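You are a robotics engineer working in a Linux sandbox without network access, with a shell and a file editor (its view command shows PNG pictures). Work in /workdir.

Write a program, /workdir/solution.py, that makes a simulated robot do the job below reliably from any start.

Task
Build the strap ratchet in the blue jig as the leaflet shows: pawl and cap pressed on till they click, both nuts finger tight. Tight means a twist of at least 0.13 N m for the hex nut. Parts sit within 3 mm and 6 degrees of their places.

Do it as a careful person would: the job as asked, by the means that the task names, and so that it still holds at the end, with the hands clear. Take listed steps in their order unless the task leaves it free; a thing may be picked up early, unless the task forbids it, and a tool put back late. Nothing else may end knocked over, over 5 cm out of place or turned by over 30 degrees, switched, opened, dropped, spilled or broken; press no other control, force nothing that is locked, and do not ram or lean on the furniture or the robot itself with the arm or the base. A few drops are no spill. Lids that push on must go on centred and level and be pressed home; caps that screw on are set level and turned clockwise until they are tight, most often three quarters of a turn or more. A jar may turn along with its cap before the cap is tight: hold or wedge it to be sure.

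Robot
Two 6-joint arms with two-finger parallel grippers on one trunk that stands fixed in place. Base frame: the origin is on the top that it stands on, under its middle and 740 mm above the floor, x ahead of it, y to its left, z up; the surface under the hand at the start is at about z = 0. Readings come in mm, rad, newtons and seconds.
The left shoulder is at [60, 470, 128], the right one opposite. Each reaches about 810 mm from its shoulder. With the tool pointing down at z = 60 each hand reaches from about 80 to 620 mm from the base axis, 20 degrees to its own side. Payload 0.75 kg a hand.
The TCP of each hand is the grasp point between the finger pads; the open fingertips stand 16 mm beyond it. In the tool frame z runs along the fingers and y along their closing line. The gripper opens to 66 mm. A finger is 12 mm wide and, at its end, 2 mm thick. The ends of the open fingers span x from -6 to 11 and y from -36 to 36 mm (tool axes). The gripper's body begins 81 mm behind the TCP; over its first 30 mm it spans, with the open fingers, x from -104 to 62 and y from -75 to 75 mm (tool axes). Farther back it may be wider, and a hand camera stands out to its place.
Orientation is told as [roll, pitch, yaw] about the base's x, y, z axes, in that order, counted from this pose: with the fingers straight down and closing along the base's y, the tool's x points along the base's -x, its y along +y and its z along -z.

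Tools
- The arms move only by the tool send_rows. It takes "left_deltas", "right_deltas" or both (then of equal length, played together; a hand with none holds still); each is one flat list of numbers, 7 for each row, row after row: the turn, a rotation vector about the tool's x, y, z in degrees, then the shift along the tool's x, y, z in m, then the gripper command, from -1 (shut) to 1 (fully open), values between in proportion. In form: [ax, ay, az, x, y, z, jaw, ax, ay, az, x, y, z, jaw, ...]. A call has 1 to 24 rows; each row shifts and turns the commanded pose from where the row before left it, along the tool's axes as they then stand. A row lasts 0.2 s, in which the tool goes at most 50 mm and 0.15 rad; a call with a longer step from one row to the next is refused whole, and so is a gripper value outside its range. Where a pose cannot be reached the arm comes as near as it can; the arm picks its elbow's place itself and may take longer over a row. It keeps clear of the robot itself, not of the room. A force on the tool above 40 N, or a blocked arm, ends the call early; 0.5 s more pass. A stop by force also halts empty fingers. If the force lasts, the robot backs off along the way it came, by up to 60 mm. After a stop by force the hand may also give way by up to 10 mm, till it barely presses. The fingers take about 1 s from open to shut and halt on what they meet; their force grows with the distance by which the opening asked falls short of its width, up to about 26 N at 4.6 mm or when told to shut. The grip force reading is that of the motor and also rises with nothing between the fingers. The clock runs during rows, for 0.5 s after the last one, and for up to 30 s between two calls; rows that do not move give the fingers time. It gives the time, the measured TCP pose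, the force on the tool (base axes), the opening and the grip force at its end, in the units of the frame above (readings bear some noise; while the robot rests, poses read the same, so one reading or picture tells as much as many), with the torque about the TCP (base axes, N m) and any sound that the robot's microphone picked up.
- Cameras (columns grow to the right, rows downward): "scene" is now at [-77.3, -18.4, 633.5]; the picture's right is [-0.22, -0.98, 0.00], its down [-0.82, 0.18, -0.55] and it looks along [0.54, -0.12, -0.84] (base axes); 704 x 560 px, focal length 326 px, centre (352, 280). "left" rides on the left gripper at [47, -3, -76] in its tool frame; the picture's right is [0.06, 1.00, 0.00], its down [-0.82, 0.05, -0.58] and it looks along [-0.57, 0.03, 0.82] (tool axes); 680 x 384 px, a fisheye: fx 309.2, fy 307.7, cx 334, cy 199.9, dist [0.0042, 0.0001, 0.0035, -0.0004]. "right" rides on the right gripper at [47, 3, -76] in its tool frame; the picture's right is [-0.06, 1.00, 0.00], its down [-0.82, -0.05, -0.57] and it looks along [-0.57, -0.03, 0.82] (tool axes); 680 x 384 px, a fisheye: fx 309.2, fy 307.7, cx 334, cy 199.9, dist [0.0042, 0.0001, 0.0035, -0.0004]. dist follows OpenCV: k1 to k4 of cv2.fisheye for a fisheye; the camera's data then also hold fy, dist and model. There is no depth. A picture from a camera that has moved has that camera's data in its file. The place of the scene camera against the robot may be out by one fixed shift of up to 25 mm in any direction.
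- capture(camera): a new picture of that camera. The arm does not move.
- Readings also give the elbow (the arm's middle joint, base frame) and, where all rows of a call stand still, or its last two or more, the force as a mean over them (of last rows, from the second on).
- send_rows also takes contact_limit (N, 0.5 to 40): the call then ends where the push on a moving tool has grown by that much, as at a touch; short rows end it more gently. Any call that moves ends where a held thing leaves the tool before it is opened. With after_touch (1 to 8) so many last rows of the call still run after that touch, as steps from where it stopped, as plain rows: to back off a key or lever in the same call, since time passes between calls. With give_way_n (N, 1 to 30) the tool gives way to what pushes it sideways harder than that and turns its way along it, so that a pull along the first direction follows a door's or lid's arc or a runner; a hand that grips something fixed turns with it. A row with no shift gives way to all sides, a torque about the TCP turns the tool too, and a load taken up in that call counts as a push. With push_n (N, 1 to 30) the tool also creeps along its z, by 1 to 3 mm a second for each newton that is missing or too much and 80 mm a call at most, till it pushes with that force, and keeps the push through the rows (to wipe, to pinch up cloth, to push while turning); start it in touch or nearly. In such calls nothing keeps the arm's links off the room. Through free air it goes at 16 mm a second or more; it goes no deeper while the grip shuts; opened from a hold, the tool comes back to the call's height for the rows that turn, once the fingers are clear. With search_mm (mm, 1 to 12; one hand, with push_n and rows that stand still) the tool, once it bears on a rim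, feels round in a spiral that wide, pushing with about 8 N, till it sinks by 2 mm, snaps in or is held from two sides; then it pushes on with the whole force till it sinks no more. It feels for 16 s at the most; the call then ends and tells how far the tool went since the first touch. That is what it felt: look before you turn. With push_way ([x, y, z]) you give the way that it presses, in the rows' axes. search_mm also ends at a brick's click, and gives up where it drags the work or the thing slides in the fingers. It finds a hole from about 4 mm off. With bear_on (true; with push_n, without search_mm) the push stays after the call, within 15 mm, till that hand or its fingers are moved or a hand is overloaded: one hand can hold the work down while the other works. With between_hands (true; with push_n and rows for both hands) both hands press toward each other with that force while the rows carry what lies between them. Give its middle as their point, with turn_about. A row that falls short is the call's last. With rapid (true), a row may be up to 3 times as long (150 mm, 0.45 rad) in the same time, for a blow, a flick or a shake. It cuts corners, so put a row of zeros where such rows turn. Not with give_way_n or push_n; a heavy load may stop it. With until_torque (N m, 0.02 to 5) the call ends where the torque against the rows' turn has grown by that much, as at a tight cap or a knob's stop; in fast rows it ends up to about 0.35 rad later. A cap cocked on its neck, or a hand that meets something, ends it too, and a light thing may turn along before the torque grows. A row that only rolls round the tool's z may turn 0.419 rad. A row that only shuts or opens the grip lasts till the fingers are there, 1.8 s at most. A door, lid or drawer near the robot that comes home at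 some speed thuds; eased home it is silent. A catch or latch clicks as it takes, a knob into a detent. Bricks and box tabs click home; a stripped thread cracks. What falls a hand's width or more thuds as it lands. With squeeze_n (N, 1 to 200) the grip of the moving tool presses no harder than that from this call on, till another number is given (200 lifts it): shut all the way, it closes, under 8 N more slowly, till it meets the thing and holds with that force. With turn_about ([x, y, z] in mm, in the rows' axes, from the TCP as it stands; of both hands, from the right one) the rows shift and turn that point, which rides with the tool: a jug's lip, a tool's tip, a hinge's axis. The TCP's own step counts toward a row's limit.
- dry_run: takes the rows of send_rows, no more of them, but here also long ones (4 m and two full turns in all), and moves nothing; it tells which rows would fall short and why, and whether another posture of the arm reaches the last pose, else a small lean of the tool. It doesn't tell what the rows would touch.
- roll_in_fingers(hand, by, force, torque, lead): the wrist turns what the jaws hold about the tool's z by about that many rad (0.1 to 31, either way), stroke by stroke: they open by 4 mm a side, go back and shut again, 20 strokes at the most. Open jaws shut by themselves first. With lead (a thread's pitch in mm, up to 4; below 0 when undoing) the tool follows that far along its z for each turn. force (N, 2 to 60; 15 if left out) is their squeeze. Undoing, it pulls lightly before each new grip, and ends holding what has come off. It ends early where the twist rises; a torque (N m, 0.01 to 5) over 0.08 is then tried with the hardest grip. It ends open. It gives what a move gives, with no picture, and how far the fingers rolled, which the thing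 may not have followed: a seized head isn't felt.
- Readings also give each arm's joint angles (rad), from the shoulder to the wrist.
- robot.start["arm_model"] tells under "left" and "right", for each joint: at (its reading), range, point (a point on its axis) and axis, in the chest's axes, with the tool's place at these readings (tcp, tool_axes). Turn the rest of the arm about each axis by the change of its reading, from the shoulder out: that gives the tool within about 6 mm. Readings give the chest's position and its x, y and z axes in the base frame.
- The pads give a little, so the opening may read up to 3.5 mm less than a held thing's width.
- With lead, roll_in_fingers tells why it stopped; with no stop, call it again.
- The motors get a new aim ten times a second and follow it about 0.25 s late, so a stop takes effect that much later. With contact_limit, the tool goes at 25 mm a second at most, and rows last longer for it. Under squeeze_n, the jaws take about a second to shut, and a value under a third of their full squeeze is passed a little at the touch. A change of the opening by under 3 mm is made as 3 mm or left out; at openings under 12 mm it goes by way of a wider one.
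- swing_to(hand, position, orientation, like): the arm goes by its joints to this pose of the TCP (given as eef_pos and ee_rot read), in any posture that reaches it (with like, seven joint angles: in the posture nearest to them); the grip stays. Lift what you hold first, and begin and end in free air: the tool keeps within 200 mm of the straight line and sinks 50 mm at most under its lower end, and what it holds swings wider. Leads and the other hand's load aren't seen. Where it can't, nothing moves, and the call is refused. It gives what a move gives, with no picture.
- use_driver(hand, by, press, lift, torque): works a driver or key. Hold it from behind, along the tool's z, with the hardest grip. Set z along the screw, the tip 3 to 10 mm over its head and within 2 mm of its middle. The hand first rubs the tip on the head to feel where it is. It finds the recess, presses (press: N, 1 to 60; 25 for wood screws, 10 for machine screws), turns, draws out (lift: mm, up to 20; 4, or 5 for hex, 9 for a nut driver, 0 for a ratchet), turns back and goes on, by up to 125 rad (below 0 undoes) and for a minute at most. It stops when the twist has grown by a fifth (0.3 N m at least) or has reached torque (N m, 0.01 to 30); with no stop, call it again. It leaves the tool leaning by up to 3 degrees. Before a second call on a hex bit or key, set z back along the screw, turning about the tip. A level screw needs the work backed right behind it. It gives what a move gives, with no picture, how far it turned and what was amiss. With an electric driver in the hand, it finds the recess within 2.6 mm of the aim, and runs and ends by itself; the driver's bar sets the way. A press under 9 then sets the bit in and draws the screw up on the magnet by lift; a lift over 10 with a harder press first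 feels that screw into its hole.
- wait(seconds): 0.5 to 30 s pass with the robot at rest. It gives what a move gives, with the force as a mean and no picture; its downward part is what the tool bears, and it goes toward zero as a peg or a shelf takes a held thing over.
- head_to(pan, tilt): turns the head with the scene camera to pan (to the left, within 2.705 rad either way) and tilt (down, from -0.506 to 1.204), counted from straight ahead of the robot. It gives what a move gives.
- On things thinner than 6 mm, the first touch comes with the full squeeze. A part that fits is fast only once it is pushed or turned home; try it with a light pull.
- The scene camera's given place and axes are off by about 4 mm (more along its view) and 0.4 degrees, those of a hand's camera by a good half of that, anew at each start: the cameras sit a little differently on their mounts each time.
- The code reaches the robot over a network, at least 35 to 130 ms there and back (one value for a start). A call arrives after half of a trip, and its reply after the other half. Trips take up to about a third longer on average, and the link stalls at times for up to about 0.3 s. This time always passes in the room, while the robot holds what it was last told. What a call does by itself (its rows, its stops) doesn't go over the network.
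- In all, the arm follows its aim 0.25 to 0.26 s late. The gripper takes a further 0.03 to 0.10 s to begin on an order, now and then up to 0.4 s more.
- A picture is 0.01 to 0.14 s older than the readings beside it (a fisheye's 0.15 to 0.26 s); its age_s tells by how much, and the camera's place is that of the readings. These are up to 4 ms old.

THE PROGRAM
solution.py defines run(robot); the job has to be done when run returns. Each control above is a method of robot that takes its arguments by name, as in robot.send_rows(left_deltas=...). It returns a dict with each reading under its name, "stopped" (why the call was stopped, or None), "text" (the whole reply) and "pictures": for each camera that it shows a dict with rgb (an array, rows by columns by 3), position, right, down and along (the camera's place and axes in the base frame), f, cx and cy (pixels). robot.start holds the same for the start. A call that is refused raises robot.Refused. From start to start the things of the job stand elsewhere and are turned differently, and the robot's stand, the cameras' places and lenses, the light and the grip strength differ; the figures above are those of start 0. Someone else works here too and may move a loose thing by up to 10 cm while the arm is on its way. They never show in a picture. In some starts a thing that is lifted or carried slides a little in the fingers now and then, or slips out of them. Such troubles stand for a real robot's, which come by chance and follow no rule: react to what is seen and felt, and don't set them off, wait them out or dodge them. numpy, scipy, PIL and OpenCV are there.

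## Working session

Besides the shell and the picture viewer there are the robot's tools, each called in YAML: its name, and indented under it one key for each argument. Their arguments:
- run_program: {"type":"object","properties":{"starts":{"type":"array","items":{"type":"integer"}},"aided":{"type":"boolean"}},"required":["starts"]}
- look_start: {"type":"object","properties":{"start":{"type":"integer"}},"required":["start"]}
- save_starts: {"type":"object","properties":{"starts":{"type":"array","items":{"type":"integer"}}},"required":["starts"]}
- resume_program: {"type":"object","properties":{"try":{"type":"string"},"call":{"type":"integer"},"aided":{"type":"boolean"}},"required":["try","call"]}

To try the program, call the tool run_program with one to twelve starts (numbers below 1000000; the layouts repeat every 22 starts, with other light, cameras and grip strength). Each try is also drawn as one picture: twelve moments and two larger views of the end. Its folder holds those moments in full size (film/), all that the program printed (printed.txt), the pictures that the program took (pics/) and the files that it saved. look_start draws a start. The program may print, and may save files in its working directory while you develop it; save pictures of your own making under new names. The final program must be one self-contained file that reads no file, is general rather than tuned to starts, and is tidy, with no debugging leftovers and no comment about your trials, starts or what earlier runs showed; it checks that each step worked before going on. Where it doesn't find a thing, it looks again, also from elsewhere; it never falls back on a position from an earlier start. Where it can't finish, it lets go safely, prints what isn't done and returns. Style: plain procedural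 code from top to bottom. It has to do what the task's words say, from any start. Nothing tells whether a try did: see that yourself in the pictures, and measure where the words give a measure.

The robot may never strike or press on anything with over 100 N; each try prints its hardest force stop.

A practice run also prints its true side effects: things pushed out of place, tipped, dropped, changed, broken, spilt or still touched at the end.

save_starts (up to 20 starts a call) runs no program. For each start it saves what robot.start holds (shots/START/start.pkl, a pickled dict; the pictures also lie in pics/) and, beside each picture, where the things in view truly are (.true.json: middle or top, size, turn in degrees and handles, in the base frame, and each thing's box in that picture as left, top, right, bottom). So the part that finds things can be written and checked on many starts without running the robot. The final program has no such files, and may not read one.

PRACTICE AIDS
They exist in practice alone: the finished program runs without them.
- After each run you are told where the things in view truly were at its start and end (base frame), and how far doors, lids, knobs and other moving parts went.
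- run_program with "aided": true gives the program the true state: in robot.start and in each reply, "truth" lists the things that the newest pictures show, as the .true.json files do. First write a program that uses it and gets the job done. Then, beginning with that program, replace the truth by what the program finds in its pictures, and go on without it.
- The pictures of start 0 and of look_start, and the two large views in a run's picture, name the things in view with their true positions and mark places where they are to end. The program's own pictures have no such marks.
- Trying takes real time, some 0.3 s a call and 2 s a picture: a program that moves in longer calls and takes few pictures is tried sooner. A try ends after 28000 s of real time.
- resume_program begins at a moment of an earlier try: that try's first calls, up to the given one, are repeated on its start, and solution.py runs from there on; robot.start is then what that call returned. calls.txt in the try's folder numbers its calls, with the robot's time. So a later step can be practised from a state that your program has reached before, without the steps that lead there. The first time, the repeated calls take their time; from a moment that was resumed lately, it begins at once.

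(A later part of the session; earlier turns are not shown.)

View /workdir/runs/037_start1/film.png

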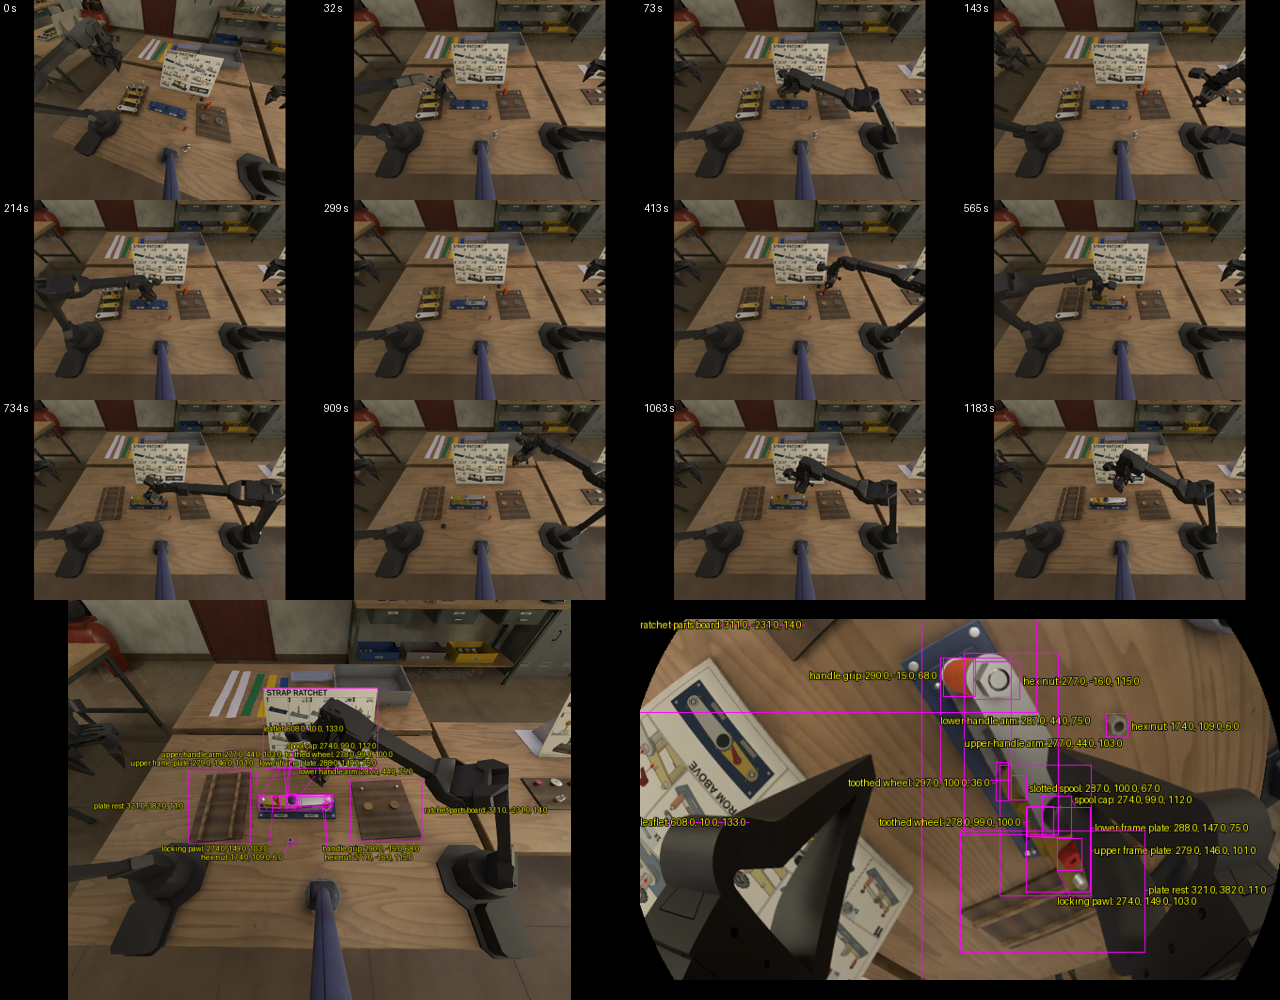

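```bash
cd /workdir; cat > lg.sh <<'E'
#!/bin/bash
sed -E 's/np.float64\(([^)]*)\)/\1/g; s/ +/ /g; s/\[ /[/g' /workdir/runs/$1/log.txt | cut -c1-${2:-170}
E
chmod +x lg.sh; ./lg.sh 037_start1 | grep -v -E "sight|lead|sink|down|jig found|mate found" | sed -n 1,175p
```

```text
[93 171s] sweep 25 unseen 207 missing [] [('lower h', 0.83), ('lower f', 0.82), ('upper f', 0.93), ('upper h', 1.0), ('wheel', 0.92), ('wheel', 0.9), ('spool', 0.8), ('gr
[93 171s] stand [0.79 0.6 0.78 2.6 0.34 2.67 0.79 0.55]
[93 171s] stand [2.09 2.1 2.12 2.1 ]
[93 171s] lower handle arm [436. 394. 68.] tilt 0
[93 171s] lower frame plate [360. 381. 60.] tilt 0
[93 171s] upper frame plate [288. 373. 28.] tilt 0
[93 171s] upper handle arm [212. 373. 25.] tilt 0
[93 171s] wheel [313. -272. 24.] tilt 0
[93 171s] wheel [305. -173. 25.] tilt 0
[93 171s] spool [71. -79. 48.] tilt 0
[93 171s] grip [402. -190. 45.] tilt 0
[93 171s] sleeve [454. -77. 28.] tilt 0
[93 171s] pawl [188. -57. 6.] tilt 0
[93 171s] cap [474. -153. 7.] tilt 0
[93 171s] nut [176. 110. 8.] tilt 0
[93 171s] nut [196. 22. 8.] tilt 0
[93 171s] checkpoint survey
[94 171s] ===== spool plan left from [71. -79. 48.] tilt 0 lean -0 turn -135 to [300. 99. 15.] [-0.99 0.6 1.4 0. 1.14 -0.2 ]
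[97 180s] seen spool found 0.92 free 0.92 tilt 0 [1.38 2.1 -3. -0.27 -0.04 -0.35]
[100 186s] closed 21.3 short -2.8
[102 187s] held found 0.85 [0.42 0.04 -1.61 -0.37 -0.2 -1.49] w 21.3
[102 187s] checkpoint held0
[104 193s] held found 0.85 [-0.02 -0.03 -0.04 0.02 -0.05 -0.1 ] w 21.3
[107 196s] held found 0.83 [-0.05 0.02 -0.28 -0.1 0.52 -0.15] w 21.3
[122 214s] held found 0.83 [0.3 0.03 -0.69 -0.71 1.96 -0.9 ] w 21.3
[122 214s] put 0 [-5.88 -4.18 9.95 -0.32 0.02 1.02] pull [-2.1 0.2 -8.7]
[124 216s] held found 0.84 [-0.02 -0. -0.02 0.03 0.03 0.09] w 21.3
[127 220s] held found 0.82 [0.21 0.07 -0.33 0.09 -0.53 -1.82] w 21.3
[144 240s] held found 0.81 [0.32 -0.07 -0. 0.13 1.24 2. ] w 21.3
[144 240s] put 1 [-0.35 -0.14 0.67 0.36 -0.43 -1.86] pull [0.2 -5.6 -2.7]
[149 248s] built spool [0.9 0.9 0.91 0.89] [-0.29 -0.2 0.24 -0.13 -0.08 -3.17]
[149 248s] checkpoint built1
[149 248s] ===== lower handle arm plan left from [436. 394. 68.] tilt 0 lean 20 turn 75 to [300. 99. 25.] [-1.21 0.78 1.12 0.32 1.05 -1.07]
[151 252s] seen lower handle arm found 0.87 free 0.87 tilt 0 [1.97 -1.07 -0.48 0.07 -0.25 -0.05]
[156 260s] closed 11.0 short -0.0
[158 262s] held found 0.85 [-0.28 -0.14 -0.04 0.3 0.42 -0. ] w 11.0
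[158 262s] checkpoint held1
[160 267s] held found 0.84 [-0.09 0.24 0.75 -0.28 -0.24 -0.04] w 11.0
[163 270s] held found 0.86 [0.03 -0. -0.07 0.04 -0.07 0.01] w 11.0
[175 285s] held found 0.86 [0.12 -0.22 -0.87 0.19 -0.26 -0.28] w 11.0
[175 285s] put 0 [0.56 0.34 0.35 -0.07 0.13 -0.4 ] pull [-2. -0.2 -4.9]
[180 292s] built lower handle arm [0.87 0.87 0.87 0.33] [0.67 0.26 0.45 0.32 -0.02 -0.32]
[180 292s] checkpoint built2
[180 292s] ===== wheel plan right from [305. -173. 25.] tilt 0 lean 20 turn -13 to [301. 99. 29.] [1.15 0.99 0.79 0.07 1.01 -0.21]
[185 306s] seen wheel found 0.93 free 0.93 tilt 0 [0.44 0.69 -1.3 -0.14 -0.04 0.32]
[189 313s] closed 46.0 short -0.1
[191 315s] held found 0.92 [-0.59 0.28 0.91 0.33 -0.22 -0.25] w 46.0
[191 315s] checkpoint held2
[193 319s] held found 0.91 [0.02 0.01 -0.05 0.03 -0.09 -0.03] w 46.0
[196 322s] held found 0.92 [0.01 0.01 -0.01 0.04 -0.09 -0.02] w 46.0
[213 344s] held found 0.81 [0.06 0.01 -0.18 0.17 1.81 -0.4 ] w 46.0
[213 344s] put 0 [0.72 -0.23 1.11 -0.29 -0.02 0.32] pull [-0.8 0.2 0.5]
[218 350s] built wheel [0.79 0.79 0.79 0.73] [0.72 -0.22 0.99 -0.04 0.04 0.53]
[218 350s] checkpoint built3
[218 350s] ===== lower frame plate plan left from [360. 381. 60.] tilt 0 lean -0 turn 180 to [301. 98. 33.] [-0.97 0.51 1.45 0. 1.18 0.61]
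[223 364s] seen lower frame plate found 0.92 free 0.92 tilt 0 [-0.55 -1.71 -0.33 -0.09 -0.19 0.05]
[227 371s] closed 33.4 short -0.3
[229 373s] held found 0.94 [-0.42 -0.13 0.28 -0.04 0.2 0.08] w 33.4
[229 373s] checkpoint held3
[231 377s] held found 0.95 [-0.06 0.02 0.15 0.01 -0.05 -0. ] w 33.4
[234 380s] held found 0.94 [0. 0.01 0.01 0.02 -0. 0.1 ] w 33.4
[245 394s] held found 0.97 [0.09 -0. -0.15 0. 0.06 -0.18] w 33.4
[245 394s] put 0 [1.05 0.11 0.29 0.18 -0.58 0.06] pull [-2.6 -0.2 -1.7]
[250 401s] built lower frame plate [0.93 0.93 0.94 0.54] [0.75 0.09 0.53 -0.11 -0.27 0.05]
[250 401s] checkpoint built4
[250 401s] ===== grip plan right from [402. -190. 45.] tilt 0 lean 10 turn 75 to [299. -17. 29.] [1.07 0.71 1.2 0.04 1.07 -0.23]
[253 413s] seen grip found 0.95 free 0.94 tilt 0 [-1.16 0.13 -0.52 0.19 -0.21 -7.26]
[258 421s] closed 27.0 short -1.7
[260 423s] held found 0.88 [0.81 0.32 -0.14 0.13 -0.47 -0.13] w 27.0
[260 423s] checkpoint held4
[262 427s] held found 0.86 [-0.06 -0.06 -0.07 0.11 -0.21 0.26] w 27.0
[265 430s] held found 0.88 [-0.04 0.02 0.01 -0.01 -0.02 0.16] w 27.0
[275 441s] held found 0.94 [-0.07 -0.09 -0. -0.48 5.62 1.69] w 27.0
[275 441s] put 0 [2.7 3.94 89.19 -3.95 1.63 -1.47] pull [-2.8 -3.5 -7.5]
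[277 444s] held found 0.94 [0.12 0.02 -0.01 0.25 0.18 1.27] w 27.0
[280 447s] held found 0.93 [-0.08 -0.07 0. 0.22 -0.16 0.47] w 27.0
[292 463s] held found 0.83 [0.04 -0.01 -0.07 0.09 1.15 0.22] w 27.0
[292 463s] put 1 [0.75 1.67 0.74 0.17 -0.05 -0.28] pull [-2.8 -1. -4. ]
[297 470s] built grip [0.9 0.87 0.84 0.84] [-0.18 1.31 0.26 0.09 -0.1 0.1 ]
[297 470s] checkpoint built5
[297 470s] ===== sleeve plan left from [454. -77. 28.] tilt 0 lean 30 turn -60 to [302. 199. 37.] [-0.86 0.1 2.15 0.08 0.38 -0.13]
[302 485s] seen sleeve found 0.96 free 0.98 tilt 1 [-4.35 -1.43 -1.38 -0.2 -0.04 -7.1 ]
[305 491s] closed 17.9 short -11.4
[307 492s] held found 0.86 [0.28 -0.15 0.39 -0.02 0.17 -0.39] w 17.9
[307 492s] checkpoint held5
[309 497s] held found 0.89 [0.08 -0.03 -0.1 0.16 -0.13 0.28] w 17.9
[312 500s] held found 0.94 [-0.06 -0. 0.07 0.22 0.06 0.35] w 17.9
[325 517s] held found 0.85 [-0.02 0.01 -0.04 -0.06 0.21 -0. ] w 17.9
[325 517s] put 0 [-0.27 -0.25 0.92 -0.38 -0.06 -0.22] pull [-3.5 0.4 -5.7]
[330 525s] built sleeve [0.94 0.93 0.94 0.92] [0.12 -0.48 0.38 0.07 -0.11 0.06]
[330 525s] checkpoint built6
[330 525s] ===== upper frame plate plan left from [287. 374. 29.] tilt 0 lean -0 turn 180 to [300. 99. 91.] [-0.94 0.42 1.5 -0. 1.22 0.64]
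[332 530s] seen upper frame plate found 0.92 free 0.91 tilt 0 [0.46 0.34 0.03 -0.02 -0.11 0.13]
[337 538s] closed 36.5 short -0.9
[339 540s] held found 0.97 [0.17 -0.1 0.2 -0.03 -0.23 -0.38] w 36.5
[339 540s] checkpoint held6
[341 544s] held found 0.96 [-0.05 0.01 0.1 -0.05 0. 0. ] w 36.5
[344 547s] held found 0.96 [-0.02 -0. 0.03 0.03 -0.05 0. ] w 36.5
[357 562s] held found 0.96 [0.03 -0. -0.17 -0.05 0.92 0. ] w 36.5
[357 562s] put 0 [-0.1 -0.64 0.31 -0.01 -0.47 0.18] pull [-2.7 -0.6 -5.1]
[362 569s] built upper frame plate [0.91 0.91 0.9 0.9 ] [0.89 -0.61 0.39 -0.05 -0.17 0.35]
[362 569s] checkpoint built7
[363 569s] ===== wheel plan right from [313. -272. 24.] tilt 0 lean 30 turn -13 to [301. 98. 95.] [1.14 0.81 0.94 0.13 0.88 -0.25]
[367 581s] seen wheel found 0.94 free 0.95 tilt 1 [-0.71 0.44 0.52 -0.19 -0.05 0.41]
[371 588s] closed 46.4 short -0.7
[373 590s] held found 0.91 [0.72 0.27 0.65 0.19 -0.13 0.07] w 46.4
[373 590s] checkpoint held7
[375 595s] held found 0.91 [-0.02 0.01 0.13 0.05 0.01 -0.01] w 46.4
[378 598s] held found 0.90 [0. -0.05 0. 0.03 0.03 -0.02] w 46.4
[386 607s] held found 0.81 [0.14 0.07 -0.25 -0.16 -0.08 -0.07] w 46.4
[386 607s] put 0 [-0.76 0.38 0.55 0.23 0.37 0.65] pull [-2.5 -0.3 2.4]
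[391 613s] built wheel [0.77 0.77 0.63 0.78] [-0.83 0.38 0.09 -0.03 -0.09 0.49]
[391 613s] checkpoint built8
[395 613s] ===== upper handle arm plan left from [212. 372. 24.] tilt 0 lean 10 turn 0 to [302. 98. 99.] [-1.09 0.82 0.85 0.08 1.62 0.49]
[400 628s] seen upper handle arm found 0.99 free 0.99 tilt 1 [-0.84 -0. 0.15 0.02 0.18 -0.06]
[404 634s] closed 35.0 short 1.2
[406 636s] held found 0.99 [0.26 -0.12 0.39 -0.27 -0.03 0.13] w 35.0
[406 636s] checkpoint held8
[408 640s] held found 0.94 [-0.03 0.01 0.14 -0.04 -0.06 0. ] w 35.0
[411 644s] held found 0.97 [0.02 0. -0.01 0.11 0.03 0.01] w 35.0
[422 656s] held found 0.94 [0.02 -0.01 -0.1 0.01 -0.27 -0.08] w 35.0
[422 656s] put 0 [0.09 -0.36 1.22 -0.09 -0.22 -0.08] pull [-3.8 -2.4 -1.6]
[426 660s] held found 0.95 [0.02 -0. -0. -0.08 -0.08 -0.02] w 35.0
[426 660s] put 1 [-0.01 -0.27 1.28 0.33 -0.26 -0.12] pull [-3.3 -1.9 -4.4]
[430 664s] held found 0.96 [-0.01 -0. -0.02 0.05 0.11 0. ] w 35.0
[430 664s] put 2 [0.28 -0.37 1.27 0.4 -0.16 -0.01] pull [-2.8 -2.3 -7.6]
[434 669s] held found 0.94 [-0.01 -0. 0.04 0.03 0.54 0.04] w 35.0
[434 669s] put 3 [0.52 -0.53 1.09 0.06 -0.18 0.12] pull [-2.1 -0.6 -10.1]
[439 675s] built upper handle arm [0.96 0.96 0.96 0.95] [0.41 -0.32 0.24 0.01 0.02 0.11]
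[439 675s] checkpoint built9
[439 675s] ===== cap plan right from [476. -154. 8.] tilt 0 lean 30 turn 30 to [301. 99. 105.] [1.15 0.8 0.91 0.09 0.92 -0.19]
[443 687s] seen cap found 0.92 free 0.90 tilt 0 [-0.17 0.31 0.13 0.03 -0.04 2.98]
[448 695s] closed 30.0 short -1.5
[450 696s] held found 0.78 [0.67 0.22 -0.12 0.03 -0.22 -0.11] w 30.0
[450 696s] checkpoint held9
[452 701s] held found 0.71 [-0.15 0.06 0.36 0.09 -0.46 -0.18] w 30.0
[455 705s] held found 0.76 [-0.12 0.03 0.29 0.05 -0.36 -0.06] w 30.0
[466 718s] held found 0.83 [-0.45 0.17 -4.17 -0.76 21.6 0.38] w 30.0
[466 718s] put 0 [-0.42 0.04 6.21 -8.93 17.83 0.19] pull [-2.6 -3.6 -11.5]
[468 720s] held found 0.74 [0.03 -0.18 -0.23 0.09 -0.07 -0.52] w 30.0
[471 725s] held found 0.72 [0.11 0.52 -0.7 -0.34 -1.04 1.55] w 30.0
[481 737s] held found 0.78 [-0.02 -0.42 0.19 0.28 0.42 -1.36] w 30.0
[481 737s] put 1 [0.21 1.36 9.8 -0.49 -1.58 1. ] pull [-6. -2.5 -9.2]
[483 739s] held found 0.72 [0.08 -0.01 -0.09 0.05 0.13 -0.3 ] w 30.0
[486 742s] held found 0.76 [-0.05 -0.21 0.17 0.06 0.21 -0.37] w 30.0
[495 753s] held found 0.84 [-0.03 -0.36 0.24 0.44 0.55 -0.57] w 30.0
[495 753s] put 2 [1.18 -0.19 9.45 -0.6 -0.8 -0.13] pull [-2.2 -1.6 -8. ]
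[497 756s] held found 0.78 [0.08 -0.16 -0.11 0.06 0.09 -0.13] w 30.0
[500 760s] held found 0.77 [-0.16 0.17 0.14 -0.09 -0.46 0.45] w 30.0
[511 773s] held found 0.80 [-0.1 -0.15 0.29 0.29 0.1 -0.64] w 30.0
[511 773s] put 3 [3.79 1.57 9.54 0.14 -1.44 -0.01] pull [-4.1 -1.2 -7.4]
[513 775s] held found 0.78 [-0.01 0.21 -0.23 -0.15 -0.45 0.72] w 30.0
[516 778s] held found 0.77 [-0. 0.28 0.17 -0.12 0.07 0.5 ] w 30.0
[530 795s] held found 0.80 [-0.06 -0.31 0.12 0.32 1.12 -0.38] w 30.0
[530 795s] put 4 [1.26 0.53 9.34 -0.35 -1.29 -0.13] pull [-2.9 -1.6 -8.8]
[532 798s] held found 0.76 [0.12 -0.23 -0.23 0.05 0.13 -0.23] w 30.0
[535 800s] held found 0.83 [0.06 0.15 -0.23 0.07 0.23 -0.35] w 30.0
[547 815s] held found 0.77 [-0.09 -0. 0.35 -0.1 0.02 0.38] w 30.0
[547 815s] put 5 [2.83 1.46 9.44 0.5 -1.67 0.01] pull [-2.6 -1.9 -8.4]
[549 817s] held found 0.83 [-0.01 0.25 -0.13 -0.1 -0.26 0.43] w 30.0
[552 820s] held found 0.75 [-0.01 -0.3 0.04 0.46 0.05 -0.1 ] w 30.0
[566 837s] held found 0.77 [0.13 0.12 -0.15 -0.03 0.49 0.05] w 30.0
[566 837s] put 6 [1.91 1.25 9.42 0.17 -1.59 0.09] pull [-3. -0.5 -8. ]
[568 839s] held found 0.78 [0.02 0.14 0. -0.07 0.16 0.38] w 30.0
[571 842s] held found 0.79 [0. -0.17 -0.07 0.07 -0.2 -0.37] w 30.0
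[585 859s] held found 0.86 [-0.12 0.11 0.2 -0.01 0.35 0.08] w 30.0
[585 859s] put 7 [1.23 1.52 9.37 0.39 -1.74 0.14] pull [-3.3 -1.6 -9.2]
[587 861s] held found 0.83 [0.03 0.17 0.2 -0.06 0.54 0.3 ] w 30.0
[590 864s] held found 0.81 [0.01 -0.08 -0.43 0.02 -0.76 -0.12] w 30.0
[600 875s] held found 0.79 [-0. 0.01 0.01 -0.03 0.03 0.18] w 30.0
[600 875s] put 8 [3.25 2.71 9.46 0.76 -1.52 0.02] pull [-2.5 -2. -9.5]
[601 877s] TROUBLE the cap does not go onto its seat
[606 889s] held found 0.86 [-0.06 0.39 0.37 -0.12 0.22 0.56] w 30.0
[616 902s] ===== cap plan left from [129. 246. 9.] tilt 0 lean -0 turn -135 to [301. 98. 105.] [-1. 0.53 1.27 0. 1.34 0.06]
[621 919s] seen cap found 0.90 free 0.83 tilt 8 [8.92 -2.54 -0.46 -0.01 -0.02 1.25]
```

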